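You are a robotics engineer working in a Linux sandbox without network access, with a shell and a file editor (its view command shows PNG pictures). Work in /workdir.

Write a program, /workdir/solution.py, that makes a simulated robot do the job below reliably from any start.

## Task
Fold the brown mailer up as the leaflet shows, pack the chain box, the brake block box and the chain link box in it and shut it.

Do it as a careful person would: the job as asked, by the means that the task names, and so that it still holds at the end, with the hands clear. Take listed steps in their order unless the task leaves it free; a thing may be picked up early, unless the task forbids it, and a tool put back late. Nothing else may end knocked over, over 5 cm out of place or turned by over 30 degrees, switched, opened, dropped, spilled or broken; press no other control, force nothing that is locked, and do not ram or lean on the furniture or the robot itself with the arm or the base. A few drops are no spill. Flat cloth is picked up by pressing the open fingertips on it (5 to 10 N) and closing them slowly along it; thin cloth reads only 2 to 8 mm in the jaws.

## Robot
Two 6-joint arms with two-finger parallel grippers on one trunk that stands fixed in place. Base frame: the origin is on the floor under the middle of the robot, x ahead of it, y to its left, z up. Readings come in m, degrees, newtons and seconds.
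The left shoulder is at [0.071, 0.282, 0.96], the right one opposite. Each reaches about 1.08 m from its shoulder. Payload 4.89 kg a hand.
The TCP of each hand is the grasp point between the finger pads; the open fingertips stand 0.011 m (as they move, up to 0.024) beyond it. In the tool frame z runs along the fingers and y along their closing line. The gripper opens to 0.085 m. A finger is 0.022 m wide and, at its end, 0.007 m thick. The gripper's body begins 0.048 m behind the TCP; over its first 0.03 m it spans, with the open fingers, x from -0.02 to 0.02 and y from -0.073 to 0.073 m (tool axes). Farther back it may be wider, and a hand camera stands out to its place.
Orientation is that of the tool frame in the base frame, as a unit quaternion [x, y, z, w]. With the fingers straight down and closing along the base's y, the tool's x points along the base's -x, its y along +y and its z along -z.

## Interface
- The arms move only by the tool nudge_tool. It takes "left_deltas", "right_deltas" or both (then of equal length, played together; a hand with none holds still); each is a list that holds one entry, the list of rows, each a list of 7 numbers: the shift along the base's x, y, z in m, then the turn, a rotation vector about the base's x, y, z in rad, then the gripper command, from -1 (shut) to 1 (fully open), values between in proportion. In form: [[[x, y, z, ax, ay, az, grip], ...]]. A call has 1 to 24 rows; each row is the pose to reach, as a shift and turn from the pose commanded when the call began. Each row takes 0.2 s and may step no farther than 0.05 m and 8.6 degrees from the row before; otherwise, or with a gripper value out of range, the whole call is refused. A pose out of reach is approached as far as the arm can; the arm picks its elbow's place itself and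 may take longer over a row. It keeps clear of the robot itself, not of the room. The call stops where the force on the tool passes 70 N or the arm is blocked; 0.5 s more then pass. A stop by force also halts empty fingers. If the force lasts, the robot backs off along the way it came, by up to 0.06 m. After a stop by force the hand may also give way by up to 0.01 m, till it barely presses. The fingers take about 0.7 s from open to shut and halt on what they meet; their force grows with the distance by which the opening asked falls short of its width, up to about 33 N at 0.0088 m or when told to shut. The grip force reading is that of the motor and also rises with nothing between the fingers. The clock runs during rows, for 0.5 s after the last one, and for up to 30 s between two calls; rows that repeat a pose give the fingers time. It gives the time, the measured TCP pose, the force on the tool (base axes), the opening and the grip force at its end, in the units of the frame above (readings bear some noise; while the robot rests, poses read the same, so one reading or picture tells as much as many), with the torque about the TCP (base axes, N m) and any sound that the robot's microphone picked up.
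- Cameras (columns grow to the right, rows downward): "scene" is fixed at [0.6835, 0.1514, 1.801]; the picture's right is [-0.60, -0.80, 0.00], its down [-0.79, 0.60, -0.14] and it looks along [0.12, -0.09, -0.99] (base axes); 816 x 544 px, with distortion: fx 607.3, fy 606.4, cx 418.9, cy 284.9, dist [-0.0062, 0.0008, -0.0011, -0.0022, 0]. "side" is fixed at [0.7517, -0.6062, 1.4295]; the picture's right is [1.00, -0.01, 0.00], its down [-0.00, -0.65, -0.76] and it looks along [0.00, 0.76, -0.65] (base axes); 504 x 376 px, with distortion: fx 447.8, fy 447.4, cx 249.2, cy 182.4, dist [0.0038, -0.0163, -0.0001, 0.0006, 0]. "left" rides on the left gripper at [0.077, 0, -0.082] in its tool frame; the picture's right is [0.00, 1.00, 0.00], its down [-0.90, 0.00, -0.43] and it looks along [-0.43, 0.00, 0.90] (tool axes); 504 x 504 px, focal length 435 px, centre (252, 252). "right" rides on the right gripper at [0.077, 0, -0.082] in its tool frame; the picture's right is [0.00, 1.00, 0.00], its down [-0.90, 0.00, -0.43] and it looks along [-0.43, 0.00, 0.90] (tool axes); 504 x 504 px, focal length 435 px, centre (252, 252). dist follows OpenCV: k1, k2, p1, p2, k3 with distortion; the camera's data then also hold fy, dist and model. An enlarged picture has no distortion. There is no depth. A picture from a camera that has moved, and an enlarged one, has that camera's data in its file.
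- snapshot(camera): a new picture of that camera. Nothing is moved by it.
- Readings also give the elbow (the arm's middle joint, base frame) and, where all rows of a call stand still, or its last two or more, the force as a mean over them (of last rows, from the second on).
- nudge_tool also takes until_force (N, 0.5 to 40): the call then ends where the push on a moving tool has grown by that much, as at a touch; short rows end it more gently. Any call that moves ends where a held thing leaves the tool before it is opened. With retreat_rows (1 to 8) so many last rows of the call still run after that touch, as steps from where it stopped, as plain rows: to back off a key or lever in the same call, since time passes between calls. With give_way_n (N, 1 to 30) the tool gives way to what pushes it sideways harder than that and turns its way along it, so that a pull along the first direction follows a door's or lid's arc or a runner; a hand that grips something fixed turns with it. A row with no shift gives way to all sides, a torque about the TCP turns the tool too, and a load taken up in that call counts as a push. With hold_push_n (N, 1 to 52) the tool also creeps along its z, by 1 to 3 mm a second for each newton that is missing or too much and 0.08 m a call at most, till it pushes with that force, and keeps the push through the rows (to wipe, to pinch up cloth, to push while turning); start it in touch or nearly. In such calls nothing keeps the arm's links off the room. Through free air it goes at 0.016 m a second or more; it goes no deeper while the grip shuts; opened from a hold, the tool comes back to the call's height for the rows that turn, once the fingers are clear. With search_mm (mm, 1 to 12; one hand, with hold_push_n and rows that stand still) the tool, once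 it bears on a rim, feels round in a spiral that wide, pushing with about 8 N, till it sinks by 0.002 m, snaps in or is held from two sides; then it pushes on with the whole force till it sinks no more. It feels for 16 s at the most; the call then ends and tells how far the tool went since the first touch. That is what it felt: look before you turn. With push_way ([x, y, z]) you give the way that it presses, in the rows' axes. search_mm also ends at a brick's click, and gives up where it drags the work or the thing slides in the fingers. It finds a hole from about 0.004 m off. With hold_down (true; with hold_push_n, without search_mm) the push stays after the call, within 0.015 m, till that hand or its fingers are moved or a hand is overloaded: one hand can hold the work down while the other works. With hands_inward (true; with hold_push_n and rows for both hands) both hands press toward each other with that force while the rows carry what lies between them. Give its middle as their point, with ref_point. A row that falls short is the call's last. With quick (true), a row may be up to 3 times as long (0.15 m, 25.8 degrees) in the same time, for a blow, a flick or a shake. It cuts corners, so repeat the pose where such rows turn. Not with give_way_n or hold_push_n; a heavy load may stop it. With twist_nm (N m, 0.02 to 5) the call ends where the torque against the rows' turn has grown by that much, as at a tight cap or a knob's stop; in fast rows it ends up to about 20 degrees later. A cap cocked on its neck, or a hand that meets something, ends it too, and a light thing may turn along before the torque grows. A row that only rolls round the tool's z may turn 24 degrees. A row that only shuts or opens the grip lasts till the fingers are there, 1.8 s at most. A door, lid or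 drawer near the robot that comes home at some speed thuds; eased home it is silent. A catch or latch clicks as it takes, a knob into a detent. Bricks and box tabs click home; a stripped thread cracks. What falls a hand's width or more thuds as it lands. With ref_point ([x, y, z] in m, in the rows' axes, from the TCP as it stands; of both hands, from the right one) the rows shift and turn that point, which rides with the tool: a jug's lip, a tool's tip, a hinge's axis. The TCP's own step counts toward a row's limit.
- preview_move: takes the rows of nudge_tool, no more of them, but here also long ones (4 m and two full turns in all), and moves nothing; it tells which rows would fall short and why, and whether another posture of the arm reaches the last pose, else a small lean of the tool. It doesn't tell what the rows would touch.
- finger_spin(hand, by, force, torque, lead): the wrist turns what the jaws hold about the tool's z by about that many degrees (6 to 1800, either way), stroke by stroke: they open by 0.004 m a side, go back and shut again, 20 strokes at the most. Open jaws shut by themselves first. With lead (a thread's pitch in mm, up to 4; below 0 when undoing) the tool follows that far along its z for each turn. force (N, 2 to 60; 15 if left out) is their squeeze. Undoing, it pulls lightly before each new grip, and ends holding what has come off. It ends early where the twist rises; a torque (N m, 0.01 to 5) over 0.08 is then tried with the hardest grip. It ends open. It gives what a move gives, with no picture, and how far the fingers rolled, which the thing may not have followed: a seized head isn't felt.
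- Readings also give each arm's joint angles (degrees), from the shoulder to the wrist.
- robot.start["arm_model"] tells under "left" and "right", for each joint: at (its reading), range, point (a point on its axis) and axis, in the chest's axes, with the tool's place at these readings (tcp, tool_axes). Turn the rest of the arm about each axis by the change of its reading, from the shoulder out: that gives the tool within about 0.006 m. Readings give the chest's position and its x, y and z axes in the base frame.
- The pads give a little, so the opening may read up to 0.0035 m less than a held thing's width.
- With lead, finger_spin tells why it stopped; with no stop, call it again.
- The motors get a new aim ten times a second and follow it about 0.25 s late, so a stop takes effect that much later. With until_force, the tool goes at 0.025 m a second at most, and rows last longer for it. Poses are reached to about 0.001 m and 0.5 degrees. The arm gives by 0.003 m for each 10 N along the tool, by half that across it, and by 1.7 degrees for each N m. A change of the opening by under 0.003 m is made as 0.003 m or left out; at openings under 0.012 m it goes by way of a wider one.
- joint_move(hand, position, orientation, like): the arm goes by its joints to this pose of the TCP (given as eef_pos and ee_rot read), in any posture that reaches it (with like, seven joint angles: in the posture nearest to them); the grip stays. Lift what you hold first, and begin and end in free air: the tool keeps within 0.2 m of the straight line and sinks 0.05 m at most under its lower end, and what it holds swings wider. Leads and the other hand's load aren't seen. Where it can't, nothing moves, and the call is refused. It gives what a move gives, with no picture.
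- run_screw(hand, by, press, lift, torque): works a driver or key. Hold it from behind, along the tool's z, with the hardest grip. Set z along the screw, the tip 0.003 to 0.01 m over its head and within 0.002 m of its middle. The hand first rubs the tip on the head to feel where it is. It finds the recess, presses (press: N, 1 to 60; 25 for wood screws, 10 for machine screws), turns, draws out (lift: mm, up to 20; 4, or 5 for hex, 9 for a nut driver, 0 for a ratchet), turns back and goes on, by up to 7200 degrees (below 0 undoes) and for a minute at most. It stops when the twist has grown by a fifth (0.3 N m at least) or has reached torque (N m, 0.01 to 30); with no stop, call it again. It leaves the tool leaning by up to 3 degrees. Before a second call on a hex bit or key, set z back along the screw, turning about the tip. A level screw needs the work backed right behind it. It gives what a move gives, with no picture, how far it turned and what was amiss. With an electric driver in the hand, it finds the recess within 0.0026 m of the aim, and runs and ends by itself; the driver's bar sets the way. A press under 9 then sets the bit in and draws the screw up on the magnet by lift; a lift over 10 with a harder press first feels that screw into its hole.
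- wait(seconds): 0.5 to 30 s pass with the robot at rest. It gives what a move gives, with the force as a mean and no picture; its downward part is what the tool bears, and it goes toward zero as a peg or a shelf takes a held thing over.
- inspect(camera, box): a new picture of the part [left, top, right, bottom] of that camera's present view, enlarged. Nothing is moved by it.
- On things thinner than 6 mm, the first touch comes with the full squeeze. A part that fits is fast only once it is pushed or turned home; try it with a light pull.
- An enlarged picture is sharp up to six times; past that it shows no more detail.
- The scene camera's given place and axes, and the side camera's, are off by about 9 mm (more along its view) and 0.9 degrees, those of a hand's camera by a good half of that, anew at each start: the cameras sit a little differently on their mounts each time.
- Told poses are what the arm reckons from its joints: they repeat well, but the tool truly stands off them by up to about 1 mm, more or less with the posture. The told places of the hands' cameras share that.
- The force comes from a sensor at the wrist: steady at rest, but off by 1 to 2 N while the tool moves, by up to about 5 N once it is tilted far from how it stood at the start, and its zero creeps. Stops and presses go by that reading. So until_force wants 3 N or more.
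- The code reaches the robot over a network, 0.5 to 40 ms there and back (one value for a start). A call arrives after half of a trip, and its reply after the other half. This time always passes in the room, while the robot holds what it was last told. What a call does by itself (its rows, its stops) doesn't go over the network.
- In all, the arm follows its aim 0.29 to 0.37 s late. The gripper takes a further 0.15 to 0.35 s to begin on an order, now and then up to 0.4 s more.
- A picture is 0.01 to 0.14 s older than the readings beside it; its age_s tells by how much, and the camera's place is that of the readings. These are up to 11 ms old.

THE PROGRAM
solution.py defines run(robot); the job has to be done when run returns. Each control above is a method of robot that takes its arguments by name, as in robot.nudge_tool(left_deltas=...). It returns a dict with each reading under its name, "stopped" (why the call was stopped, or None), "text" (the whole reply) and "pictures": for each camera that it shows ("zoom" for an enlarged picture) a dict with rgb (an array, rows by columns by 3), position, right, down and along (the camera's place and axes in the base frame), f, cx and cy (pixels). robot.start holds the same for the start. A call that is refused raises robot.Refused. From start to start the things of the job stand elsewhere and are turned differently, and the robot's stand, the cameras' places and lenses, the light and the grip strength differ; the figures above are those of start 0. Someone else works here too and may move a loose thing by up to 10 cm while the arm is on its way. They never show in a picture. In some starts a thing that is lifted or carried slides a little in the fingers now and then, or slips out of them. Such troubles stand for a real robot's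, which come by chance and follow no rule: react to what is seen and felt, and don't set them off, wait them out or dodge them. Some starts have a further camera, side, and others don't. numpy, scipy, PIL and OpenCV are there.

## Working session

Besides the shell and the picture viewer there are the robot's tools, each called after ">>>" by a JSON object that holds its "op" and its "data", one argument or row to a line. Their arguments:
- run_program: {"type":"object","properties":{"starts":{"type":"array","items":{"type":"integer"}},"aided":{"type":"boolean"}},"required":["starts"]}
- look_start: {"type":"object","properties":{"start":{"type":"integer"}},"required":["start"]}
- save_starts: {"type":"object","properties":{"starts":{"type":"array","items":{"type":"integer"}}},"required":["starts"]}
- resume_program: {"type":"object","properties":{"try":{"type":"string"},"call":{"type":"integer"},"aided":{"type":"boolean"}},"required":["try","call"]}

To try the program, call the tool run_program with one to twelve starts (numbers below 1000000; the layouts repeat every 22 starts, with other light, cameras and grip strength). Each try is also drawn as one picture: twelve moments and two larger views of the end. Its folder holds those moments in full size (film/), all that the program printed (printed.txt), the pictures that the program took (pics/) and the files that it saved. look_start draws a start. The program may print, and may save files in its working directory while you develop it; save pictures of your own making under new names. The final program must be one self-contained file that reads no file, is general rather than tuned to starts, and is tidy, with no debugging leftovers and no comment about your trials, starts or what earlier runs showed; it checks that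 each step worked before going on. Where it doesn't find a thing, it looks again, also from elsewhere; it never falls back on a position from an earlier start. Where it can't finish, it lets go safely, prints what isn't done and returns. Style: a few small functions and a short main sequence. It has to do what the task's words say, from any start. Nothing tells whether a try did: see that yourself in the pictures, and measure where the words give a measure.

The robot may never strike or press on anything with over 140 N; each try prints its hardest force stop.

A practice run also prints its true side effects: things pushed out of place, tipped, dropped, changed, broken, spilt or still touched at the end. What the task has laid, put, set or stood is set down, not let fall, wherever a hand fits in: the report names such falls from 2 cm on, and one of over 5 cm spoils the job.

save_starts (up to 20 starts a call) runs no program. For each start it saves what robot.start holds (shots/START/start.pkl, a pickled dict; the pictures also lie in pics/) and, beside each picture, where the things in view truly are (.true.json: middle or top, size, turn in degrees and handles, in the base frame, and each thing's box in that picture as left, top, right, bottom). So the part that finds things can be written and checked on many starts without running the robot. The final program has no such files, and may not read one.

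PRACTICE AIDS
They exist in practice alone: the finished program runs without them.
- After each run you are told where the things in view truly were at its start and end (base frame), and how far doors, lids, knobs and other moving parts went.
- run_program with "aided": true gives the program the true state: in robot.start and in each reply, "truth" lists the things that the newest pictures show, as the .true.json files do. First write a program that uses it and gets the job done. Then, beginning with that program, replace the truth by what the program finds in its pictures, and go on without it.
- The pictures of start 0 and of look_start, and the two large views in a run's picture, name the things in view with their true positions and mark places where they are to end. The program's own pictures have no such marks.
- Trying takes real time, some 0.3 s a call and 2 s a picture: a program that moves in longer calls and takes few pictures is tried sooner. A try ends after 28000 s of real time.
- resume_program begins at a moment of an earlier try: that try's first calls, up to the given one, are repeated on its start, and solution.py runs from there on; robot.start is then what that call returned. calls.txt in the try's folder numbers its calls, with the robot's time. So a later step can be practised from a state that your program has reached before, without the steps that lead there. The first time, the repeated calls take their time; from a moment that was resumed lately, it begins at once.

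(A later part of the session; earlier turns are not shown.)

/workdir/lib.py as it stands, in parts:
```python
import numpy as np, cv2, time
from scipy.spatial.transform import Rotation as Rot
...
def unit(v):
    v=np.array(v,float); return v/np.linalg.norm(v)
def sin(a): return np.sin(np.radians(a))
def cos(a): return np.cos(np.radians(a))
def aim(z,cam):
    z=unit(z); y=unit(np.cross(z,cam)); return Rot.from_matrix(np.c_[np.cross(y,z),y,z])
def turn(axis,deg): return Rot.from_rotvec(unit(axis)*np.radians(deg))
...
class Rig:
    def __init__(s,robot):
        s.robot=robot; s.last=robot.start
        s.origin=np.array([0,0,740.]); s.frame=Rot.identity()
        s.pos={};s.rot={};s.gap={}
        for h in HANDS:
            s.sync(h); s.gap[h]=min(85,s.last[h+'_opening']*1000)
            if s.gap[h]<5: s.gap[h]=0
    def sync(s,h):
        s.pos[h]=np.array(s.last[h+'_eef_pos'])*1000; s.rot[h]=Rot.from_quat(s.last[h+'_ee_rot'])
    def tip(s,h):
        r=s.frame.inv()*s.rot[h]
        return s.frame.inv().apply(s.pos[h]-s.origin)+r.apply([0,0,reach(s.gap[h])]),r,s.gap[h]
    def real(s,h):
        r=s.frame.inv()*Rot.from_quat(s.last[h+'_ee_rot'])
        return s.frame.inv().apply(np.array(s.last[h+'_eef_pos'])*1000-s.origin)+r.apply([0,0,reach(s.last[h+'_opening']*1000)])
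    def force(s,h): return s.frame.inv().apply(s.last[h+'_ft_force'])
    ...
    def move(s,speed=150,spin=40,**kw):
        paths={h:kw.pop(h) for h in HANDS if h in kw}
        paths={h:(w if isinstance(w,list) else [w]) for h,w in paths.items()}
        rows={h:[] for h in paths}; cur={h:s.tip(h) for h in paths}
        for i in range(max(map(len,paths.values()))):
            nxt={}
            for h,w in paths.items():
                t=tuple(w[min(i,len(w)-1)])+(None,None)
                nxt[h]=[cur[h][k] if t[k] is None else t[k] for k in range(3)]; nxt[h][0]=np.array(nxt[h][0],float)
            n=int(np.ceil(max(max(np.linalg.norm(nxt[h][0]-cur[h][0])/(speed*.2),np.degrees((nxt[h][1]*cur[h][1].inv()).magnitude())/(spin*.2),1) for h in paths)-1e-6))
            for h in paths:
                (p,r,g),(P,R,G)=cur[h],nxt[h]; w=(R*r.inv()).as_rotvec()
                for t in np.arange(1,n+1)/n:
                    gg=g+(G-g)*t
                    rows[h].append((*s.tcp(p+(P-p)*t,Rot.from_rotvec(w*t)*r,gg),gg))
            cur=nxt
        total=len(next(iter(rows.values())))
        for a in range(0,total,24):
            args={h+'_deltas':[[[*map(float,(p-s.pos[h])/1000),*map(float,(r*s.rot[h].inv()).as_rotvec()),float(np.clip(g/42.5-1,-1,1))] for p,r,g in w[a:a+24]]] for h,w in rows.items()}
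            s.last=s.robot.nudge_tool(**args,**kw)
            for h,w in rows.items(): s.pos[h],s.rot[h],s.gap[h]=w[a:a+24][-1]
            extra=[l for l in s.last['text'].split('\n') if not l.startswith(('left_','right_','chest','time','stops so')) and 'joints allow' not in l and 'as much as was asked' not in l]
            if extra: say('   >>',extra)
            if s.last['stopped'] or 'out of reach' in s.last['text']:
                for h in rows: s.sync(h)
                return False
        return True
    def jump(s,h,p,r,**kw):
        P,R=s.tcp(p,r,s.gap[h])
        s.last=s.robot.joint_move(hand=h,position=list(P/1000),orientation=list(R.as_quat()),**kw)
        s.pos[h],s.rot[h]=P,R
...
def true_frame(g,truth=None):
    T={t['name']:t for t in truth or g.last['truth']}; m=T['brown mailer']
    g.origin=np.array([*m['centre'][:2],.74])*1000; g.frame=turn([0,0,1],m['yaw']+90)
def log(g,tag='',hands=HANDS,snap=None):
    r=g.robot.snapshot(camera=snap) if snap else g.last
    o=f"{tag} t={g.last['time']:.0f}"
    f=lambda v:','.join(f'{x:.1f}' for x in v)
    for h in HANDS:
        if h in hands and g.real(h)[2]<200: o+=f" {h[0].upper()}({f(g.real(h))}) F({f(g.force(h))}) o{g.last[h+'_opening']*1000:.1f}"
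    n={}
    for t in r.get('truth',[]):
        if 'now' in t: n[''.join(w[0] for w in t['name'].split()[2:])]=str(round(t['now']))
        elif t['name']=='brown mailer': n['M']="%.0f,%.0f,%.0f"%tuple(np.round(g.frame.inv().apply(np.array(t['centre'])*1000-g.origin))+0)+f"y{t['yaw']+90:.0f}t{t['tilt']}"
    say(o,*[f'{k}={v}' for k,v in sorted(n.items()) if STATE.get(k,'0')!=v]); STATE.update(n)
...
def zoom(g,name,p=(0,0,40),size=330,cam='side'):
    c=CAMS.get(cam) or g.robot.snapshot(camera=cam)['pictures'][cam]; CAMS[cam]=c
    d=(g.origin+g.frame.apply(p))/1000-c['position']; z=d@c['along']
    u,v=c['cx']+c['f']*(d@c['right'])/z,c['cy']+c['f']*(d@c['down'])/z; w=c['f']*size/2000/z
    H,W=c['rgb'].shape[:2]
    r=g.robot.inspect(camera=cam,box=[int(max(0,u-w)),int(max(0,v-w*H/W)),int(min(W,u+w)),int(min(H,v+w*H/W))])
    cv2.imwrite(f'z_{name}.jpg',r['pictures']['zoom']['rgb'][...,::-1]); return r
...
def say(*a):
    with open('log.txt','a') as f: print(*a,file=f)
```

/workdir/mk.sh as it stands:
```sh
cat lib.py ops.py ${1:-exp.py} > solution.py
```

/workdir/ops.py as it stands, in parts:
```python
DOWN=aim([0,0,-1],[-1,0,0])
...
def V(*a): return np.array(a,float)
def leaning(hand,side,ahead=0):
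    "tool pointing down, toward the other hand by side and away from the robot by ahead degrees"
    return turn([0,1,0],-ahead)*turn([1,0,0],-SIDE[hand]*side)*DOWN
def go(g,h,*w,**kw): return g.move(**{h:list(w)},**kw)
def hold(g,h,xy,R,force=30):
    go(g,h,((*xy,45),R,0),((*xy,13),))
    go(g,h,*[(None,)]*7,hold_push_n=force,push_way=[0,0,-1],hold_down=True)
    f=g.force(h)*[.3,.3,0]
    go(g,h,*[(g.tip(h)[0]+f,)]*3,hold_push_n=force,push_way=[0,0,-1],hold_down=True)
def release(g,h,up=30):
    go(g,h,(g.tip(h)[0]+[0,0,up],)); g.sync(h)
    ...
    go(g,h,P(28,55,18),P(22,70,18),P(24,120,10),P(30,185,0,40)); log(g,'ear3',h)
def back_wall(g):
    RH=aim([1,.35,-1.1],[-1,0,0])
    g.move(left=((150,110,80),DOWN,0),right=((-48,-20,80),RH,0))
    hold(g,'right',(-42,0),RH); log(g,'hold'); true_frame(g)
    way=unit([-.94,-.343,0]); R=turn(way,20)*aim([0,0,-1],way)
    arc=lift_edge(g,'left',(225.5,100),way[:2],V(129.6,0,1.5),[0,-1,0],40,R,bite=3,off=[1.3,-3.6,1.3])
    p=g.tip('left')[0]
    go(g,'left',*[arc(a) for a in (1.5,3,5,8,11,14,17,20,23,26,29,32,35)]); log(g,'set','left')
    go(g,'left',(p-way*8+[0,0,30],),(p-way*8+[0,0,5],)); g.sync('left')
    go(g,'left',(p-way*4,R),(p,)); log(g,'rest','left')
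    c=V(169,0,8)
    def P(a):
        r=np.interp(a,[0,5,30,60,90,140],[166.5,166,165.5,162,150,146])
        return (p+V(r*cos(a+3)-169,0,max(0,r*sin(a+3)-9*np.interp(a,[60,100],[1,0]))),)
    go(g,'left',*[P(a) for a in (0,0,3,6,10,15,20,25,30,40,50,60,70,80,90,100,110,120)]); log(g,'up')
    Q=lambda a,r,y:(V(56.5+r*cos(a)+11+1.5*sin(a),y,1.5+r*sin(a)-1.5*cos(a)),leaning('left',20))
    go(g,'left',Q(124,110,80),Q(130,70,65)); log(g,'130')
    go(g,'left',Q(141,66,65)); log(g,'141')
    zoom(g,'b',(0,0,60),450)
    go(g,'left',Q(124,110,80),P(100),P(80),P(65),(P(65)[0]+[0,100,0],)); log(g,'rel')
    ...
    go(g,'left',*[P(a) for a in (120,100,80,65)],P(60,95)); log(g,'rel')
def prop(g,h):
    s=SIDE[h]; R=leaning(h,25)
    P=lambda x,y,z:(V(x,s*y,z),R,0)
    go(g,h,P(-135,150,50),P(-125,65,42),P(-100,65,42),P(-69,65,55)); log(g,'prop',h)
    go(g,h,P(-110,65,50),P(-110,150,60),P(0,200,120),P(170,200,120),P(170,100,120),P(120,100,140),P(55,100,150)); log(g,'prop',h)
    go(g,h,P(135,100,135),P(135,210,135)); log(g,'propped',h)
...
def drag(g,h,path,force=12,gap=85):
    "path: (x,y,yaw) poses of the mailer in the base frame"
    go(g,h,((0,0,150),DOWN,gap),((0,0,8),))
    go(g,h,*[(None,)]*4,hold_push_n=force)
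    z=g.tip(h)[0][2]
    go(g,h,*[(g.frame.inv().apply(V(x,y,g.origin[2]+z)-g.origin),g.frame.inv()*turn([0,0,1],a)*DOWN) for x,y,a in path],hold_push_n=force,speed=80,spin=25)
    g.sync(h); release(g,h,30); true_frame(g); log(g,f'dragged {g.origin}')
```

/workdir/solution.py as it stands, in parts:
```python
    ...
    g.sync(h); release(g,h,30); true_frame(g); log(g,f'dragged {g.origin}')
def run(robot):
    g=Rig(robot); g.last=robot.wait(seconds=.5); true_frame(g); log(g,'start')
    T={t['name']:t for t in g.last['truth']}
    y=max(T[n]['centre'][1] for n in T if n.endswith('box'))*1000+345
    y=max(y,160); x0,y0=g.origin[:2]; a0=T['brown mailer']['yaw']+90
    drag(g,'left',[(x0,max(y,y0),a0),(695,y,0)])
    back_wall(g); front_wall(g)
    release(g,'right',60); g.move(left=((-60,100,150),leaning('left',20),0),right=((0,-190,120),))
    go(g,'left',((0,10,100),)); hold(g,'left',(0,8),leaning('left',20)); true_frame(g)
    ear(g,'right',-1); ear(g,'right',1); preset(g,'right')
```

```bash
cd /workdir
python3 - <<'EOF'
s=open('lib.py').read()
i=s.index("        total=len("); j=s.index("    def jump")
s=s[:i]+'''        total=len(next(iter(rows.values()))); a=0; again=0
        while a<total:
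            args={h+'_deltas':[[[*map(float,(p-s.pos[h])/1000),*map(float,(r*s.rot[h].inv()).as_rotvec()),float(np.clip(g/42.5-1,-1,1))] for p,r,g in w[a:a+24]]] for h,w in rows.items()}
            s.last=s.robot.nudge_tool(**args,**kw)
            for h,w in rows.items(): s.pos[h],s.rot[h],s.gap[h]=w[a:a+24][-1]
            extra=[l for l in s.last['text'].split('\\n') if not l.startswith(('left_','right_','chest','time','stops so')) and 'joints allow' not in l and 'as much as was asked' not in l]
            if extra: say('   >>',extra)
            if s.last['stopped'] or 'out of reach' in s.last['text']:
                for h in rows: s.sync(h)
                if 'held thing' in s.last['text'] and again<5:
                    a+=int(re.search(r'in row (\\d+)',s.last['text'])[1])-1; again+=1; continue
                if 'as much as was asked' in s.last['text']: return False
                raise Stuck(s.last['stopped'] or 'out of reach')
            a+=24
        return True
'''+s[j:]
s=s.replace("import numpy as np, cv2, time","import numpy as np, cv2, time, re\nclass Stuck(Exception): pass")
s+='''def run(robot):
    g=Rig(robot); g.last=robot.wait(seconds=.5); true_frame(g); log(g,'start')
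    try: main(g)
    except Stuck as e: log(g,f'STUCK {e}')
'''
s=s.replace("""o+=f" {h[0].upper()}({f(g.real(h))}) F({f(g.force(h))}) o{g.last[h+'_opening']*1000:.1f}\"""","""o+=f" {h[0].upper()}({f(g.real(h))}) F({f(g.force(h))})"+(f" o{g.last[h+'_opening']*1000:.1f}" if g.last[h+'_opening']>.0005 else '')""")
s=s.replace("""f=lambda v:','.join(f'{x:.1f}' for x in v)""","""f=lambda v:','.join(f'{round(x)}' for x in v)""").replace("""o=f"{tag} t={g.last['time']:.0f}\"""","""o=f"{tag}@{g.last['time']:.0f}\"""")
open('lib.py','w').write(s)
s=open('ops.py').read()
i=s.index("def back_wall"); j=s.index("def prop")
s=s[:i]+'''def dwell(g,seconds):
    for _ in range(int(np.ceil(seconds/30))): g.last=g.robot.wait(seconds=seconds/np.ceil(seconds/30))
def back_wall(g):
    RH=aim([1,.35,-1.1],[-1,0,0]); RP=leaning('right',25,10); RL=leaning('left',56)
    g.move(left=[((100,150,120),DOWN,0),((255,150,50),RL),((255,115,12),)],right=[(g.tip('right')[0],RP,0),((-112,-30,60),),((-112,-30,12),)])
    go(g,'right',((-111,-30,-11),),speed=20); log(g,'rock')
    zoom(g,'r',(100,0,30),550)
    go(g,'left',((255,60,12),)); log(g,'under')
    go(g,'right',((-112,-30,15),),speed=30); go(g,'right',((-60,-10,60),RH)); log(g,'off')
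    hold(g,'right',(-42,0),RH); log(g,'hold'); true_frame(g)
    def Q(a,r,y,lean=20): return (V(56.5+r*cos(a)+12.5*sin(min(a,90)),y,1.5+r*sin(a)-1.5*cos(a)),leaning('left',lean))
    for A in (((5,198,60,56),(15,198,58,56),(25,196,56,56)),((40,192,54,56),(55,188,54,48),(70,185,56,38)),((85,180,60,28),(100,170,65),(115,146,65)),((124,112,65),(130,70,65)),((141,66,65),)):
        go(g,'left',*[Q(*a) for a in A]); log(g,f'Q{A[-1][0]}','left')
    dwell(g,60)
    go(g,'left',Q(130,70,65),Q(124,112,65),Q(100,150,65),Q(70,160,65),Q(65,160,200)); log(g,'rel')
def front_wall(g):
    release(g,'right'); RH=leaning('right',35,12)
    g.move(left=[((-50,200,150),DOWN,0),((-150,45,60),)],right=[((-30,-10,50),),((15,-20,50),RH)])
    hold(g,'right',(25,-20),RH); true_frame(g); log(g,'hold')
    def P(a,r=55):
        R=leaning('left',0,np.interp(a,[40,100],[35,0]))
        return (V(-56.5-r*cos(a)-1.5*sin(a),45,1.5+r*sin(a)-1.5*cos(a))+R.apply([11,0,0]),R)
    go(g,'left',P(10,82),P(-9,82),P(-10,70)); log(g,'under')
    go(g,'left',*[P(a,np.interp(a,[0,40],[64,55])) for a in range(1,142,10)]); log(g,'141')
    for t in (5,10,20,60):
        dwell(g,t); log(g,f'held{t}','left'); go(g,'left',*[P(a) for a in (120,100,80,65)]); log(g,'rel',())
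        go(g,'left',*[P(a) for a in (80,100,120,131,141)])
    go(g,'left',*[P(a) for a in (120,100,80,65)],P(60,95)); log(g,'rel')
    dwell(g,60); log(g,'later',())
'''+s[j:]
open('ops.py','w').write(s)
EOF
cat > exp.py <<'EOF'
def main(g):
    drag(g,'left',[(655,220,0)])
    back_wall(g); front_wall(g)
EOF
sh mk.sh
```

```text
(no output)
```

>>> {"op": "run_program", "data": {
  "starts": [12],
  "aided": true
}}

```text
start 12: the program ran to its end; ended at 295 s after 47 calls; force stops 0; side effects: mailer is still touched; mailer right front ear is still touched; picture: runs/035_start12/film.png
truly, at the start (base frame, m): brown mailer middle [0.752, 0.211, 0.741], turned -90.0 degrees; chain box middle [0.687, -0.18, 0.758], turned 104.0 degrees; brown mailer inside top [0.756, 0.211, 0.743], turned -90.0 degrees; brake block box middle [0.772, -0.157, 0.758], turned 99.0 degrees; chain link box middle [0.857, -0.148, 0.757], turned 106.0 degrees; brown mailer left front ear middle [0.661, 0.326, 0.741], turned to -0.0 degrees (shut 90.0, open 0.0); brown mailer front wall middle [0.66, 0.211, 0.741], turned to 0.0 degrees (shut 90.0, open 0.0); brown mailer left outer wall middle [0.752, 0.341, 0.741], turned to -0.0 degrees (shut 90.0, open 0.0); brown mailer left wall top middle [0.752, 0.381, 0.741], turned to 0.0 degrees (shut 90.0, open 0.0); order board middle [0.773, -0.162, 0.744], turned 102.0 degrees; brown mailer left inner wall middle [0.752, 0.42, 0.741], turned to 0.0 degrees (shut 90.0, open 0.0); brown mailer right front ear middle [0.661, 0.096, 0.741], turned to -0.0 degrees (shut 90.0, open 0.0); brown mailer left back ear middle [0.844, 0.327, 0.741], turned to 0.0 degrees (shut 90.0, open 0.0); brown mailer back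 wall middle [0.846, 0.212, 0.741], turned to -0.0 degrees (shut 90.0, open 0.0); brown mailer right outer wall middle [0.753, 0.081, 0.741], turned to -0.0 degrees (shut 90.0, open 0.0); brown mailer right inner wall middle [0.753, 0.002, 0.741], turned to 0.0 degrees (shut 90.0, open 0.0)
truly, at the end (base frame, m): brown mailer middle [0.68, 0.195, 0.741], turned -118.0 degrees; chain box middle [0.687, -0.18, 0.758], turned 104.0 degrees; brown mailer inside top [0.683, 0.193, 0.743], turned -118.0 degrees; brake block box middle [0.772, -0.157, 0.758], turned 99.0 degrees; chain link box middle [0.857, -0.148, 0.757], turned 106.0 degrees; brown mailer back wall middle [0.738, 0.164, 0.777], turned to 74.5 degrees (shut 90.0, open 0.0); brown mailer front wall middle [0.639, 0.217, 0.776], turned to 106.2 degrees (shut 90.0, open 0.0); brown mailer right back ear middle [0.688, 0.06, 0.774], turned to -13.1 degrees (shut 90.0, open 0.0); brown mailer right outer wall middle [0.618, 0.081, 0.742], turned to 0.0 degrees (shut 90.0, open 0.0); brown mailer right front ear middle [0.583, 0.117, 0.776], turned to -3.4 degrees (shut 90.0, open 0.0); brown mailer lid middle [0.764, 0.15, 0.863], turned to -5.0 degrees (shut 90.0, open 0.0); brown mailer left back ear middle [0.797, 0.262, 0.774], turned to -13.1 degrees (shut 90.0, open 0.0); brown mailer left front ear middle [0.693, 0.319, 0.775], turned to 0.1 degrees (shut 90.0, open 0.0); brown mailer left outer wall middle [0.741, 0.309, 0.742], turned to 0.0 degrees (shut 90.0, open 0.0); brown mailer right lid wing middle [0.712, 0.054, 0.863], turned to 0.0 degrees (shut 90.0, open 0.0); brown mailer right wall top middle [0.599, 0.046, 0.742], turned to -0.0 degrees (shut 90.0, open 0.0)
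truly, parts that move: brown mailer left front ear turns from 90 (shut) to 0 (open) degrees: -0 at the start, -0 to 0.1 on the way, 0.1 at the end; brown mailer front wall turns from 90 (shut) to 0 (open) degrees: 0 at the start, -4 to 116.2 on the way, 106.2 at the end; brown mailer left outer wall turns from 90 (shut) to 0 (open) degrees: -0 at the start, -0 to 1.5 on the way, 0 at the end; brown mailer left wall top turns from 90 (shut) to 0 (open) degrees: 0 at the start, 0 to 0 on the way, -0 at the end; brown mailer left inner wall turns from 90 (shut) to 0 (open) degrees: 0 at the start, 0 to 0 on the way, 0 at the end; brown mailer right front ear turns from 90 (shut) to 0 (open) degrees: -0 at the start, -4.7 to 0.7 on the way, -3.4 at the end; brown mailer left back ear turns from 90 (shut) to 0 (open) degrees: 0 at the start, -27.4 to 0.1 on the way, -13.1 at the end; brown mailer back wall turns from 90 (shut) to 0 (open) degrees: -0 at the start, -0.8 to 146.4 on the way, 74.5 at the end
```

```bash
cd /workdir && ./L && ./M
```

```text
== /workdir/runs/035_start12
start@1 M=0,0,1y0t0
dragged [669. 219. 740.]@9 L(-14,1,25) F(0,0,-1) o85.3 M=0,0,2y-1t0
rock@18 L(255,115,12) F(3,1,1) R(-111,-30,-10) F(0,0,2) M=-5,0,24y-1t18 fw=-4
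under@19 L(255,60,12) F(2,2,1) R(-111,-30,-11) F(-2,0,2) M=-6,-1,24y-1t19 bw=-1
off@23 L(255,60,12) F(1,1,1) R(-60,-9,60) F(0,1,1) M=-2,-2,9y-2t6 bw=0 fw=-1
hold@27 L(255,60,12) F(2,2,0) R(-41,0,9) F(2,-1,30) M=-1,-2,2y-2t0 bw=7 fw=1 l=5
Q25@29 L(239,57,83) F(2,4,-2) M=-1,-1,10y-3t8 bw=14 fw=8 l=9 low=2 row=2
Q70@31 L(132,58,176) F(3,7,-1) M=0,-4,9y-6t8 bw=59 l=8 low=1 rfe=1 tf=-5
Q115@33 L(9,71,141) F(2,22,8) M=3,-13,3y-11t1 bw=120 fw=1 l=-1 llw=2 row=1 tf=-70
Q130@34 L(25,64,61) F(3,0,8) M=4,-17,1y-13t0 bw=138 l=-4 lbe=-6 llw=5 low=0 tf=-68
Q141@35 L(21,65,54) F(7,1,17) bw=144 l=-14 lbe=-19 llw=7 tf=-67
rel@101 L(136,199,146) F(1,0,0) R(-39,-1,10) F(2,-7,31) M=3,-16,2y-13t0 bw=84 l=-4 lbe=-13 llw=2 rbe=-13 row=0
hold@111 L(-160,30,61) F(0,0,0) R(25,0,6) F(-2,-1,30) M=0,0,1y-13t0 bw=79
under@114 L(-134,45,-19) F(-1,0,-3) R(25,0,6) F(-2,-1,30)
141@118 L(-27,45,41) F(-2,0,4) R(29,-5,5) F(8,-12,29) M=14,-6,1y-28t0 bw=74 fw=113 l=-5 rfe=-4
held5@123 L(-26,45,39) F(-3,1,3) fw=115
rel@125 fw=106 rfe=-3
held10@138 L(-26,45,38) F(-3,0,3) fw=115 rfe=-5
rel@140 fw=106 rfe=-4
held20@162 L(-26,45,38) F(-3,1,2) M=13,-5,1y-28t0 fw=115 rfe=-5
rel@164 fw=106 rfe=-4
held60@227 L(-26,45,38) F(-3,1,2) fw=116 rfe=-5
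rel@229 fw=106 rfe=-4
rel@234 L(-116,45,78) F(-1,-1,-2) R(28,-2,6) F(4,-6,30) M=13,-4,1y-28t0
later@295 rfe=-3
```

```bash
cd /workdir && cat > exp.py <<'EOF'
def main(g):
    RH=leaning('right',35,0)
    g.move(left=[((0,0,80),DOWN,0),((-150,45,60),)],right=[(g.tip('right')[0],RH,0),((30,-60,80),RH)])
    hold(g,'right',(40,-10),RH); true_frame(g); log(g,'hold')
    def P(a,r=55):
        R=leaning('left',0,np.interp(a,[40,100],[35,0]))
        return (V(-56.5-r*cos(a)-1.5*sin(a),45,1.5+r*sin(a)-1.5*cos(a))+R.apply([11,0,0]),R)
    go(g,'left',P(10,82),P(-9,82),P(-10,70)); log(g,'under')
    go(g,'left',*[P(a,np.interp(a,[0,40],[64,55])) for a in range(6,137,10)])
    for t in (0,0,0,0,5,10,20,60,120):
        dwell(g,t); log(g,f'held{t}','left'); go(g,'left',*[P(a) for a in (120,100,80,55)]); log(g,'rel',())
        go(g,'left',*[P(a) for a in (80,100,120,131,136)])
    go(g,'left',*[P(a) for a in (120,100,80,65)],P(60,95)); log(g,'rel')
    dwell(g,120); log(g,'later',())
EOF
sh mk.sh
```

```text
(no output)
```

>>> {"op": "resume_program", "data": {
  "try": "012_start12",
  "call": 5,
  "aided": true
}}

```text
start 12: the program ran to its end; ended at 407 s after 39 calls; force stops 0; side effects: mailer is still touched; picture: runs/036_start12/film.png
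truly, at the start (base frame, m): brown mailer middle [0.752, 0.211, 0.741], turned -90.0 degrees; chain box middle [0.687, -0.18, 0.758], turned 104.0 degrees; brown mailer inside top [0.756, 0.211, 0.743], turned -90.0 degrees; brake block box middle [0.772, -0.157, 0.758], turned 99.0 degrees; chain link box middle [0.857, -0.148, 0.757], turned 106.0 degrees; brown mailer left front ear middle [0.661, 0.326, 0.741], turned to -0.0 degrees (shut 90.0, open 0.0); brown mailer front wall middle [0.66, 0.211, 0.741], turned to 0.0 degrees (shut 90.0, open 0.0); brown mailer left outer wall middle [0.752, 0.341, 0.741], turned to -0.0 degrees (shut 90.0, open 0.0); brown mailer left wall top middle [0.752, 0.381, 0.741], turned to 0.0 degrees (shut 90.0, open 0.0); order board middle [0.773, -0.162, 0.744], turned 102.0 degrees; brown mailer left inner wall middle [0.752, 0.42, 0.741], turned to 0.0 degrees (shut 90.0, open 0.0); brown mailer right front ear middle [0.661, 0.096, 0.741], turned to -0.0 degrees (shut 90.0, open 0.0); brown mailer left back ear middle [0.844, 0.327, 0.741], turned to 0.0 degrees (shut 90.0, open 0.0); brown mailer back wall middle [0.846, 0.212, 0.741], turned to -0.0 degrees (shut 90.0, open 0.0); brown mailer right outer wall middle [0.753, 0.081, 0.741], turned to -0.0 degrees (shut 90.0, open 0.0); brown mailer right inner wall middle [0.753, 0.002, 0.741], turned to 0.0 degrees (shut 90.0, open 0.0)
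truly, at the end (base frame, m): brown mailer middle [0.707, 0.211, 0.741], turned -92.0 degrees; chain box middle [0.687, -0.18, 0.758], turned 104.0 degrees; brown mailer inside top [0.711, 0.211, 0.743], turned -92.0 degrees; brake block box middle [0.772, -0.157, 0.758], turned 99.0 degrees; chain link box middle [0.857, -0.148, 0.757], turned 106.0 degrees; brown mailer back wall middle [0.801, 0.208, 0.741], turned to 0.0 degrees (shut 90.0, open 0.0); brown mailer front wall middle [0.644, 0.213, 0.777], turned to 79.6 degrees (shut 90.0, open 0.0); brown mailer right back ear middle [0.796, 0.093, 0.742], turned to 0.0 degrees (shut 90.0, open 0.0); brown mailer left front ear middle [0.648, 0.328, 0.776], turned to -0.0 degrees (shut 90.0, open 0.0); brown mailer right outer wall middle [0.703, 0.081, 0.741], turned to 0.0 degrees (shut 90.0, open 0.0); brown mailer right front ear middle [0.641, 0.098, 0.776], turned to -0.0 degrees (shut 90.0, open 0.0); brown mailer lid middle [0.892, 0.205, 0.741], turned to -0.0 degrees (shut 90.0, open 0.0); brown mailer left back ear middle [0.803, 0.323, 0.742], turned to 0.0 degrees (shut 90.0, open 0.0); brown mailer right wall top middle [0.702, 0.041, 0.742], turned to -0.0 degrees (shut 90.0, open 0.0); brown mailer left outer wall middle [0.711, 0.341, 0.741], turned to 0.0 degrees (shut 90.0, open 0.0); brown mailer right lid wing middle [0.888, 0.096, 0.742], turned to 0.0 degrees (shut 90.0, open 0.0)
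truly, parts that move: brown mailer left front ear turns from 90 (shut) to 0 (open) degrees: -0 at the start, -0 to -0 on the way, -0 at the end; brown mailer front wall turns from 90 (shut) to 0 (open) degrees: 0 at the start, 0 to 134.1 on the way, 79.6 at the end; brown mailer left outer wall turns from 90 (shut) to 0 (open) degrees: -0 at the start, -0 to -0 on the way, 0 at the end; brown mailer left wall top turns from 90 (shut) to 0 (open) degrees: 0 at the start, 0 to 0 on the way, -0 at the end; brown mailer left inner wall turns from 90 (shut) to 0 (open) degrees: 0 at the start, 0 to 0 on the way, 0 at the end; brown mailer right front ear turns from 90 (shut) to 0 (open) degrees: -0 at the start, -0 to -0 on the way, -0 at the end; brown mailer left back ear turns from 90 (shut) to 0 (open) degrees: 0 at the start, 0 to 0 on the way, 0 at the end; brown mailer back wall turns from 90 (shut) to 0 (open) degrees: -0 at the start, -0 to -0 on the way, 0 at the end
```

```bash
cd /workdir && ./L
```

```text
== /workdir/runs/036_start12
start@10 L(-7,0,26) F(0,0,-1) o85.3 M=0,0,2y-1t0
hold@20 L(-151,45,61) F(0,0,0) R(40,-10,4) F(-2,1,29) M=0,0,1y-1t0
under@23 L(-134,45,-17) F(-2,1,-3) R(40,-10,4) F(-1,1,29)
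held0@26 L(-30,44,43) F(-2,-1,2) M=2,0,1y-2t0 fw=132
rel@28 fw=66
held0@30 L(-30,44,43) F(-2,-1,2) fw=132
rel@33 fw=69
held0@35 L(-29,45,42) F(-3,0,1) fw=133
rel@37 fw=72
held0@39 L(-29,45,41) F(-2,-1,1) fw=134
rel@41 fw=74
held5@49 L(-29,45,41) F(-2,-1,1) fw=134
rel@51 fw=79
held10@63 L(-29,45,42) F(-2,0,1) fw=134
rel@65 fw=79
held20@88 L(-29,45,42) F(-2,0,1) fw=134
rel@90 fw=79
held60@153 L(-29,45,41) F(-2,0,0) fw=134
rel@155 fw=80
held120@279 L(-29,45,41) F(-2,0,0) fw=134
rel@281 fw=80
rel@285 L(-115,45,78) F(-1,0,-2) R(41,-10,4) F(0,0,30)
later@408 M=1,0,1y-2t0
```

```bash
cd /workdir
cat > ops.py <<'EOF'
DOWN=aim([0,0,-1],[-1,0,0])
SIDE={'left':1,'right':-1}
OTHER={'left':'right','right':'left'}
def V(*a): return np.array(a,float)
def leaning(hand,side,ahead=0):
    "tool pointing down, toward the other hand by side and away from the robot by ahead degrees"
    return turn([0,1,0],-ahead)*turn([1,0,0],-SIDE[hand]*side)*DOWN
def edgewise(hand,side=0): return turn([1,0,0],-SIDE[hand]*side)*aim([0,0,-1],[0,-SIDE[hand],0])
def go(g,h,*w,**kw): return g.move(**{h:list(w)},**kw)
def dwell(g,seconds): g.last=g.robot.wait(seconds=seconds)
def hold(g,h,xy,R,force=30):
    go(g,h,((*xy,45),R,0),((*xy,13),))
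    go(g,h,*[(None,)]*7,hold_push_n=force,push_way=[0,0,-1],hold_down=True)
    f=g.force(h)*[.3,.3,0]
    go(g,h,*[(g.tip(h)[0]+f,)]*3,hold_push_n=force,push_way=[0,0,-1],hold_down=True)
def release(g,h,up=30):
    go(g,h,(g.tip(h)[0]+[0,0,up],)); g.sync(h)
def drag(g,h,path,force=12,gap=85):
    "path: (x,y,yaw) poses of the mailer in the base frame"
    go(g,h,((0,0,150),DOWN,gap),((0,0,8),))
    go(g,h,*[(None,)]*4,hold_push_n=force)
    z=g.tip(h)[0][2]
    go(g,h,*[(g.frame.inv().apply(V(x,y,g.origin[2]+z)-g.origin),g.frame.inv()*turn([0,0,1],a)*DOWN) for x,y,a in path],hold_push_n=force,speed=80,spin=25)
    g.sync(h); release(g,h,30); true_frame(g); log(g,f'dragged {g.origin}')
def back_wall(g):
    RH=aim([1,.35,-1.1],[-1,0,0]); RP=leaning('right',25,10); RL=leaning('left',56)
    g.move(left=[((100,150,120),DOWN,0),((255,150,50),RL),((255,115,12),)],right=[(g.tip('right')[0],RP,0),((-112,-30,60),),((-112,-30,12),)])
    go(g,'right',((-111,-30,-11),),speed=20); log(g,'rock',())
    go(g,'left',((255,60,12),))
    go(g,'right',((-112,-30,15),),speed=30); go(g,'right',((-60,-10,60),RH)); log(g,'off',())
    hold(g,'right',(-27,0),RH); log(g,'hold')
    def Q(a,r=198): return (V(56.5+r*cos(a)+12.5*sin(min(a,90)),60,max(12,1.5+r*sin(a)-np.interp(a,[0,90,130],[25,25,0]))),)
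    for A in ((10,20,30,40),(50,60,70,80,90),(100,110,120,130,136)):
        go(g,'left',*[Q(a) for a in A]); log(g,f'Q{A[-1]}','left')
    go(g,'left',*[Q(a) for a in range(130,45,-10)],(Q(50)[0]+[0,160,0],)); log(g,'rel')
def front_wall(g):
    release(g,'right'); RH=leaning('right',35,5)
    g.move(left=[((-50,230,150),DOWN,0),((-150,45,60),)],right=[((-20,-10,50),),((20,-20,50),RH)])
    hold(g,'right',(25,-20),RH); true_frame(g); log(g,'hold','right')
    def P(a,r=55):
        R=leaning('left',0,np.interp(a,[40,100],[35,0]))
        return (V(-56.5-r*cos(a)-1.5*sin(a),45,1.5+r*sin(a)-1.5*cos(a))+R.apply([11,0,0]),R)
    go(g,'left',P(10,82),P(-9,82),P(-10,70)); log(g,'under','left')
    go(g,'left',*[P(a,np.interp(a,[0,40],[64,55])) for a in range(1,142,10)]); dwell(g,10); log(g,'141','left')
    go(g,'left',*[P(a) for a in (120,100,80,65)],P(60,95)); log(g,'rel',())
def ear(g,h,e):
    "e=-1 front, +1 back"
    s=SIDE[h]
    P=lambda x,y,az=0,z=18:(V(e*x,s*y,z),turn([0,0,1],s*e*az)*leaning(h,56),0)
    go(g,h,P(95,185,0,40),P(95,126))
    go(g,h,P(62,126),P(42,120),P(28,106,10),P(22,88,15),P(22,70,18),P(28,55,18),P(38,46,18),speed=80); dwell(g,1.5); log(g,'ear2',h)
    go(g,h,P(28,55,18),P(22,70,18),P(24,120,10),P(30,185,0,40)); log(g,'ear3',())
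def lift_edge(g,h,edge,way,hinge,axis,angle,R,bite=2.5,force=6,off=(0,0,0)):
    way=unit([*way,0]); p=V(*edge,0)-way*16+off
    go(g,h,(p+[0,0,40],R,0),(p+[0,0,5],))
    go(g,h,(p-[0,0,4],),until_force=3,speed=10)
    p[2]=g.real(h)[2]+.4
    go(g,h,(p+way*2,))
    go(g,h,*[(None,)]*6,hold_push_n=force,push_way=list(g.frame.apply(way))); log(g,'edge',h); g.sync(h)
    p=g.tip(h)[0]; c=V(*edge,0)-hinge
    return lambda a: (p-c+turn(axis,a).apply(c+way*bite*min(1,a/6)),)
def preset(g,h):
    s=SIDE[h]; o=OTHER[h]; way=V(0,-s,0); R=edgewise(h); RH=leaning(o,32,0)
    g.move(**{o:[((5,s*20,100),RH,0),((5,s*125,100),)],h:[((0,s*258,90),),((0,s*258,90),R,0)]})
    hold(g,o,(5,s*125),RH); true_frame(g); log(g,'pin',o)
    arc=lift_edge(g,h,(0,s*242),way[:2],V(0,s*169.7,1.5),[s,0,0],40,R,bite=2.5,force=5)
    p=g.tip(h)[0]; off=V(0,p[1]-s*253,p[2])
    go(g,h,*[arc(a) for a in (1.5,3,5,8,12,16,20,25,30,36,42,48,54,60)]); log(g,'S60',h)
    go(g,h,(g.tip(h)[0]+[0,s*50,5],)); g.sync(h)
    W=edgewise(h,40)
    P=lambda y,z:(V(0,s*y,z)+off-W.apply([11,0,0]),W,0)
    A=lambda a,r:P(166.3+r*cos(a),1.5+r*sin(a))
    go(g,h,P(255,30),P(250,15),P(228,15),A(25,64),A(40,62),A(54,60),A(52,45),A(48,30),A(41,20.4))
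    go(g,h,*[A(a,r) for a,r in ((55,21.5),(70,22.5),(85,23),(100,23.5),(118,24))],speed=30); dwell(g,4); log(g,'iron',h)
    go(g,h,P(200,30),P(250,50),P(280,90)); log(g,'out',())
def prop(g,h):
    s=SIDE[h]; R=leaning(h,20)
    P=lambda x,y,z:(V(x,s*y,z),R,0)
    go(g,h,P(-110,260,110),P(-110,65,55),P(-70,65,55)); log(g,'prop',h)
    go(g,h,P(-110,65,55),P(-110,260,90)); log(g,'propped',())
def grip_ear(g,h,wall=60):
    s=SIDE[h]; H=V(56.5,0,1.5)
    def P(a,up=0,gap=0):
        T=turn([0,1,0],90-a); R=leaning(h,0,14)
        return (H+T.apply(V(-24,s*90,9)-R.apply([0,0,up])),T*R,gap)
    go(g,h,P(wall,85,30),P(wall,30,30),P(wall,30,12),P(wall,30,12),P(wall,0,12)); go(g,h,P(wall),(None,),(None,)); log(g,'grip',h)
    go(g,h,*[P(a,-1) for a in np.linspace(wall,92,5)])
    go(g,h,*[(None,)]*7,hold_push_n=25,push_way=[0,0,-1],hold_down=True); log(g,'held',h); true_frame(g)
def side_raise(g,h):
    s=SIDE[h]; R=edgewise(h); X=-10
    go(g,h,((X,s*260,90),R,0),((X,s*235,50),),((X,s*205,2),),((X,s*190,2),))
    go(g,h,((X,s*175,2),),until_force=4,speed=10); log(g,'edge',h); g.sync(h)
    p=g.tip(h)[0]; c=V(0,p[1]-s*104.3,3)
    A=lambda a:(p-c+turn([s,0,0],a).apply(c-[0,s*2*min(1,a/2),0]),)
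    for Q in ((1,2,4,7,10,15,20),(26,32,38,44),(50,56,62,70),(76,82)):
        go(g,h,*[A(a) for a in Q]); log(g,f'r{Q[-1]}',h)
    dwell(g,3)
    go(g,h,((X,s*150,90),),((X,s*260,80),)); log(g,'rel',())
def side_roll(g,h):
    s=SIDE[h]; X=-8
    def P(y,z,lean=45,gap=58):
        R=leaning(h,lean,10)
        return (V(X,s*y,z)-R.apply([0,s*gap/2,0]),R,gap)
    go(g,h,P(270,50),P(205,25),P(165,40),P(135,45)); log(g,'a',h)
    go(g,h,P(115,55),P(96,58)); log(g,'b',h)
    go(g,h,P(96,56,30),P(96,53,15,56),P(96,50,0,50)); log(g,'c',h)
    for G in (35,22,14,10,6):
        go(g,h,P(95.5 if G>10 else 90+G/2,46,0,G),(None,),speed=40); log(g,f'g{G}',h)
    zoom(g,h+'3',(0,s*80,60),330)
EOF
cat > exp.py <<'EOF'
def main(g):
    drag(g,'left',[(655,220,0)])
    back_wall(g); front_wall(g)
    ear(g,'left',-1); ear(g,'left',1)
    release(g,'right',80); g.move(left=((-30,150,130),leaning('left',20),0),right=((0,-190,100),))
    go(g,'left',((0,10,110),)); hold(g,'left',(0,8),leaning('left',20)); true_frame(g)
    ear(g,'right',-1); ear(g,'right',1); release(g,'left',60); preset(g,'right')
    release(g,'left',100); g.move(left=((0,258,110),),right=((0,-200,130),leaning('right',32)))
    preset(g,'left'); release(g,'right',100); true_frame(g)
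    grip_ear(g,'right'); prop(g,'left'); side_raise(g,'left'); side_roll(g,'left')
EOF
sh mk.sh
```

```text
(no output)
```

>>> {"op": "run_program", "data": {
  "starts": [12],
  "aided": true
}}

```text
start 12: the program ran to its end; ended at 200 s after 82 calls; force stops 0; side effects: none; picture: runs/037_start12/film.png
truly, at the start (base frame, m): brown mailer middle [0.752, 0.211, 0.741], turned -90.0 degrees; chain box middle [0.687, -0.18, 0.758], turned 104.0 degrees; brown mailer inside top [0.756, 0.211, 0.743], turned -90.0 degrees; brake block box middle [0.772, -0.157, 0.758], turned 99.0 degrees; chain link box middle [0.857, -0.148, 0.757], turned 106.0 degrees; brown mailer left front ear middle [0.661, 0.326, 0.741], turned to -0.0 degrees (shut 90.0, open 0.0); brown mailer front wall middle [0.66, 0.211, 0.741], turned to 0.0 degrees (shut 90.0, open 0.0); brown mailer left outer wall middle [0.752, 0.341, 0.741], turned to -0.0 degrees (shut 90.0, open 0.0); brown mailer left wall top middle [0.752, 0.381, 0.741], turned to 0.0 degrees (shut 90.0, open 0.0); order board middle [0.773, -0.162, 0.744], turned 102.0 degrees; brown mailer left inner wall middle [0.752, 0.42, 0.741], turned to 0.0 degrees (shut 90.0, open 0.0); brown mailer right front ear middle [0.661, 0.096, 0.741], turned to -0.0 degrees (shut 90.0, open 0.0); brown mailer left back ear middle [0.844, 0.327, 0.741], turned to 0.0 degrees (shut 90.0, open 0.0); brown mailer back wall middle [0.846, 0.212, 0.741], turned to -0.0 degrees (shut 90.0, open 0.0); brown mailer right outer wall middle [0.753, 0.081, 0.741], turned to -0.0 degrees (shut 90.0, open 0.0); brown mailer right inner wall middle [0.753, 0.002, 0.741], turned to 0.0 degrees (shut 90.0, open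 0.0)
truly, at the end (base frame, m): brown mailer middle [0.662, 0.214, 0.741], turned -92.0 degrees; chain box middle [0.687, -0.18, 0.758], turned 104.0 degrees; brown mailer inside top [0.666, 0.214, 0.743], turned -92.0 degrees; brake block box middle [0.772, -0.157, 0.758], turned 99.0 degrees; chain link box middle [0.857, -0.148, 0.757], turned 106.0 degrees; brown mailer right lid wing middle [0.791, 0.1, 0.844], turned to 0.0 degrees (shut 90.0, open 0.0); brown mailer right back ear middle [0.716, 0.121, 0.785], turned to 88.8 degrees (shut 90.0, open 0.0); brown mailer lid middle [0.795, 0.209, 0.844], turned to 0.4 degrees (shut 90.0, open 0.0); brown mailer back wall middle [0.741, 0.211, 0.771], turned to 53.0 degrees (shut 90.0, open 0.0); brown mailer right front ear middle [0.616, 0.127, 0.782], turned to 92.3 degrees (shut 90.0, open 0.0); brown mailer left inner wall middle [0.67, 0.399, 0.78], turned to 23.7 degrees (shut 90.0, open 0.0); brown mailer right outer wall middle [0.657, 0.084, 0.742], turned to 0.0 degrees (shut 90.0, open 0.0); brown mailer right inner wall middle [0.655, 0.029, 0.779], turned to 23.2 degrees (shut 90.0, open 0.0); brown mailer tuck flap middle [0.847, 0.207, 0.915], turned to 0.8 degrees (shut 90.0, open 0.0); brown mailer right wall top middle [0.655, 0.045, 0.744], turned to 43.8 degrees (shut 90.0, open 0.0); brown mailer left wall top middle [0.669, 0.383, 0.744], turned to 44.2 degrees (shut 90.0, open 0.0)
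truly, parts that move: brown mailer left front ear turns from 90 (shut) to 0 (open) degrees: -0 at the start, -6.3 to 165.6 on the way, 92 at the end; brown mailer front wall turns from 90 (shut) to 0 (open) degrees: 0 at the start, -4 to 138.2 on the way, 73.5 at the end; brown mailer left outer wall turns from 90 (shut) to 0 (open) degrees: -0 at the start, -0 to 0.1 on the way, 0 at the end; brown mailer left wall top turns from 90 (shut) to 0 (open) degrees: 0 at the start, 0 to 81.5 on the way, 44.2 at the end; brown mailer left inner wall turns from 90 (shut) to 0 (open) degrees: 0 at the start, -0.1 to 51.7 on the way, 23.7 at the end; brown mailer right front ear turns from 90 (shut) to 0 (open) degrees: -0 at the start, -6.3 to 163.2 on the way, 92.3 at the end; brown mailer left back ear turns from 90 (shut) to 0 (open) degrees: 0 at the start, 0 to 160.4 on the way, 88.5 at the end; brown mailer back wall turns from 90 (shut) to 0 (open) degrees: -0 at the start, -0.8 to 130.7 on the way, 53 at the end
```

```bash
cd /workdir && ./L && ./M
```

```text
== /workdir/runs/037_start12
start@1 M=0,0,1y0t0
dragged [669. 219. 740.]@9 L(-14,1,25) F(0,0,-1) o85.3 M=0,0,2y-1t0
rock@18 M=-5,0,24y-1t18 fw=-4
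off@23 M=-2,-2,9y-2t6 fw=-1
hold@28 L(254,60,13) F(3,2,0) R(-27,0,10) F(-1,-1,30) M=-2,-2,1y-2t0 bw=7 fw=1 l=5
Q40@30 L(216,60,104) F(3,2,-1) bw=33 l=10
Q90@34 L(69,60,175) F(3,1,2) bw=85 l=9
Q136@36 L(-69,60,144) F(16,-1,11) M=-2,-2,2y-2t0 bw=131 l=6 tf=1
rel@41 L(193,220,129) F(2,1,1) R(-27,1,10) F(-1,-1,31) M=-2,-2,1y-2t0 bw=59
hold@52 R(29,-16,5) F(1,1,30) M=0,0,1y-2t0 l=1
under@54 L(-135,45,-18) F(-2,1,-3)
141@68 L(-27,45,39) F(-5,-2,3) bw=58 fw=138 lfe=-6 rfe=-6
rel@71 fw=82 lfe=-1 rfe=-1
ear2@79 L(-38,46,19) F(4,1,2) fw=74 lfe=166
ear3@82 lfe=92
ear2@90 L(39,46,18) F(1,1,0) bw=51 lbe=160
ear3@92 lbe=88
ear2@112 R(-38,-46,19) F(0,1,-1) rfe=163
ear3@114 rfe=92
ear2@122 R(38,-46,19) F(-1,0,0) bw=52 rbe=161
ear3@124 rbe=89
pin@134 L(6,-125,4) F(0,-1,28) bw=54 l=0
edge@140 R(0,-255,0) F(0,-6,0) M=1,0,2y-2t0
S60@144 R(0,-218,64) F(-3,-5,6) M=1,1,2y-2t0 riw=51 rwt=10
iron@155 R(1,-166,16) F(0,-3,0) riw=43 rwt=81
out@157 riw=23 rwt=44
pin@172 R(5,123,3) F(1,1,29) M=0,0,2y-2t0 bw=53
edge@179 L(0,255,0) F(-1,5,0)
S60@183 L(0,218,64) F(-2,5,5) liw=52 lwt=10
iron@194 L(0,166,17) F(1,3,1) liw=44 lwt=82
out@196 liw=24 lwt=44
   >> ['right hand out of reach, approached as far as the arm can: row 8 (row 8: joint 3 at its end (1 is at the shoulder); short by 0.007 m and 2.0 degrees)']
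STUCK out of reach@200 L(3,293,83) F(1,0,0) R(61,-83,102) F(0,0,-1) o30.2 M=0,0,1y-2t0Traceback (most recent call last):
  File "/workdir/./M", line 6, in <module>
    ims=[cv2.resize(i,(W,int(i.shape[0]*W/i.shape[1]))) for i in ims]; H=max(i.shape[0] for i in ims)
                                                                         ~~~^^^^^^^^^^^^^^^^^^^^^^^^^
ValueError: max() iterable argument is empty
```

```bash
cd /workdir && tail -3 runs/037_start12/calls.txt && cat > exp.py <<'EOF'
def main(g):
    g.move(right=[((0,-60,130),),((-60,-200,130),leaning('right',20))],left=[((0,290,130),),((20,200,130),DOWN)])
    grip_ear(g,'left',55); prop(g,'right'); side_raise(g,'right'); side_roll(g,'right')
EOF
sh mk.sh
```

```text
80 195.6 s nudge_tool
81 197.1 s nudge_tool
82 199.6 s nudge_tool
```

>>> {"op": "resume_program", "data": {
  "try": "037_start12",
  "call": 81,
  "aided": true
}}

```text
start 12: the program ran to its end; ended at 224 s after 9 calls; force stops 1, the hardest at 70 N; side effects: mailer is still touched; mailer left dust is still touched; mailer left back ear is still touched; mailer left side is still touched; mailer right inner is still touched; picture: runs/038_start12/film.png
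truly, at the start (base frame, m): brown mailer middle [0.752, 0.211, 0.741], turned -90.0 degrees; chain box middle [0.687, -0.18, 0.758], turned 104.0 degrees; brown mailer inside top [0.756, 0.211, 0.743], turned -90.0 degrees; brake block box middle [0.772, -0.157, 0.758], turned 99.0 degrees; chain link box middle [0.857, -0.148, 0.757], turned 106.0 degrees; brown mailer left front ear middle [0.661, 0.326, 0.741], turned to -0.0 degrees (shut 90.0, open 0.0); brown mailer front wall middle [0.66, 0.211, 0.741], turned to 0.0 degrees (shut 90.0, open 0.0); brown mailer left outer wall middle [0.752, 0.341, 0.741], turned to -0.0 degrees (shut 90.0, open 0.0); brown mailer left wall top middle [0.752, 0.381, 0.741], turned to 0.0 degrees (shut 90.0, open 0.0); order board middle [0.773, -0.162, 0.744], turned 102.0 degrees; brown mailer left inner wall middle [0.752, 0.42, 0.741], turned to 0.0 degrees (shut 90.0, open 0.0); brown mailer right front ear middle [0.661, 0.096, 0.741], turned to -0.0 degrees (shut 90.0, open 0.0); brown mailer left back ear middle [0.844, 0.327, 0.741], turned to 0.0 degrees (shut 90.0, open 0.0); brown mailer back wall middle [0.846, 0.212, 0.741], turned to -0.0 degrees (shut 90.0, open 0.0); brown mailer right outer wall middle [0.753, 0.081, 0.741], turned to -0.0 degrees (shut 90.0, open 0.0); brown mailer right inner wall middle [0.753, 0.002, 0.741], turned to 0.0 degrees (shut 90.0, open 0.0)
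truly, at the end (base frame, m): brown mailer middle [0.665, 0.213, 0.741], turned -91.0 degrees; chain box middle [0.687, -0.18, 0.758], turned 104.0 degrees; brown mailer inside top [0.669, 0.213, 0.743], turned -91.0 degrees; brake block box middle [0.772, -0.157, 0.758], turned 99.0 degrees; chain link box middle [0.857, -0.148, 0.757], turned 106.0 degrees; brown mailer left back ear middle [0.696, 0.303, 0.776], turned to 88.7 degrees (shut 90.0, open 0.0); brown mailer right inner wall middle [0.663, 0.029, 0.78], turned to 28.1 degrees (shut 90.0, open 0.0); brown mailer left outer wall middle [0.667, 0.343, 0.741], turned to -0.0 degrees (shut 90.0, open 0.0); brown mailer right wall top middle [0.663, 0.044, 0.744], turned to 41.9 degrees (shut 90.0, open 0.0); brown mailer left front ear middle [0.63, 0.302, 0.78], turned to 91.9 degrees (shut 90.0, open 0.0); brown mailer left wall top middle [0.667, 0.382, 0.744], turned to 44.1 degrees (shut 90.0, open 0.0); brown mailer right outer wall middle [0.664, 0.083, 0.741], turned to -0.0 degrees (shut 90.0, open 0.0); brown mailer back wall middle [0.72, 0.212, 0.778], turned to 92.4 degrees (shut 90.0, open 0.0); brown mailer left inner wall middle [0.667, 0.398, 0.78], turned to 23.7 degrees (shut 90.0, open 0.0); brown mailer left lid wing middle [0.72, 0.321, 0.869], turned to -1.3 degrees (shut 90.0, open 0.0); brown mailer front wall middle [0.604, 0.213, 0.777], turned to 82.2 degrees (shut 90.0, open 0.0)
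truly, parts that move: brown mailer left front ear turns from 90 (shut) to 0 (open) degrees: -0 at the start, -6.3 to 165.6 on the way, 91.9 at the end; brown mailer front wall turns from 90 (shut) to 0 (open) degrees: 0 at the start, -4 to 138.2 on the way, 82.2 at the end; brown mailer left outer wall turns from 90 (shut) to 0 (open) degrees: -0 at the start, -0 to 0.1 on the way, -0 at the end; brown mailer left wall top turns from 90 (shut) to 0 (open) degrees: 0 at the start, 0 to 81.5 on the way, 44.1 at the end; brown mailer left inner wall turns from 90 (shut) to 0 (open) degrees: 0 at the start, -0.1 to 51.7 on the way, 23.7 at the end; brown mailer right front ear turns from 90 (shut) to 0 (open) degrees: -0 at the start, -6.3 to 163.2 on the way, 92.2 at the end; brown mailer left back ear turns from 90 (shut) to 0 (open) degrees: 0 at the start, 0 to 160.4 on the way, 88.7 at the end; brown mailer back wall turns from 90 (shut) to 0 (open) degrees: -0 at the start, -0.8 to 130.7 on the way, 92.4 at the end
```

```bash
cd /workdir && ./L && ./M
```

```text
== /workdir/runs/038_start12
start@198 L(2,293,83) F(1,0,0) R(5,123,84) F(-1,0,-1) M=0,0,1y-2t0 bw=53 fw=74 lbe=88 lfe=92 liw=24 lwt=44 rbe=89 rfe=92
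grip@209 L(42,90,23) F(1,0,1) o2.9 M=1,0,2y-2t0 lbe=90 riw=23
held@214 L(32,90,6) F(-6,0,22) o2.9 M=3,-1,2y-1t0 bw=92 l=-1 lbe=89 llw=-1
prop@218 R(-70,-65,55) F(-2,0,0) M=0,0,2y-1t0 fw=89
propped@220 fw=82 l=-2
   >> ['stopped in row 17 (right hand): the force on the tool passed its limit at 70 N (the readings are from after the stop); the commanded pose is now the measured one']
STUCK stopped in row 17 (right hand): the force on the tool passed its limit at 70 N (the readings are from after the stop); the commanded pose is now the measured one@224 L(31,91,6) F(-1,0,0) o2.9 R(-9,-211,14) F(-1,-2,4) riw=28 rwt=42Traceback (most recent call last):
  File "/workdir/./M", line 6, in <module>
    ims=[cv2.resize(i,(W,int(i.shape[0]*W/i.shape[1]))) for i in ims]; H=max(i.shape[0] for i in ims)
                                                                         ~~~^^^^^^^^^^^^^^^^^^^^^^^^^
ValueError: max() iterable argument is empty
```

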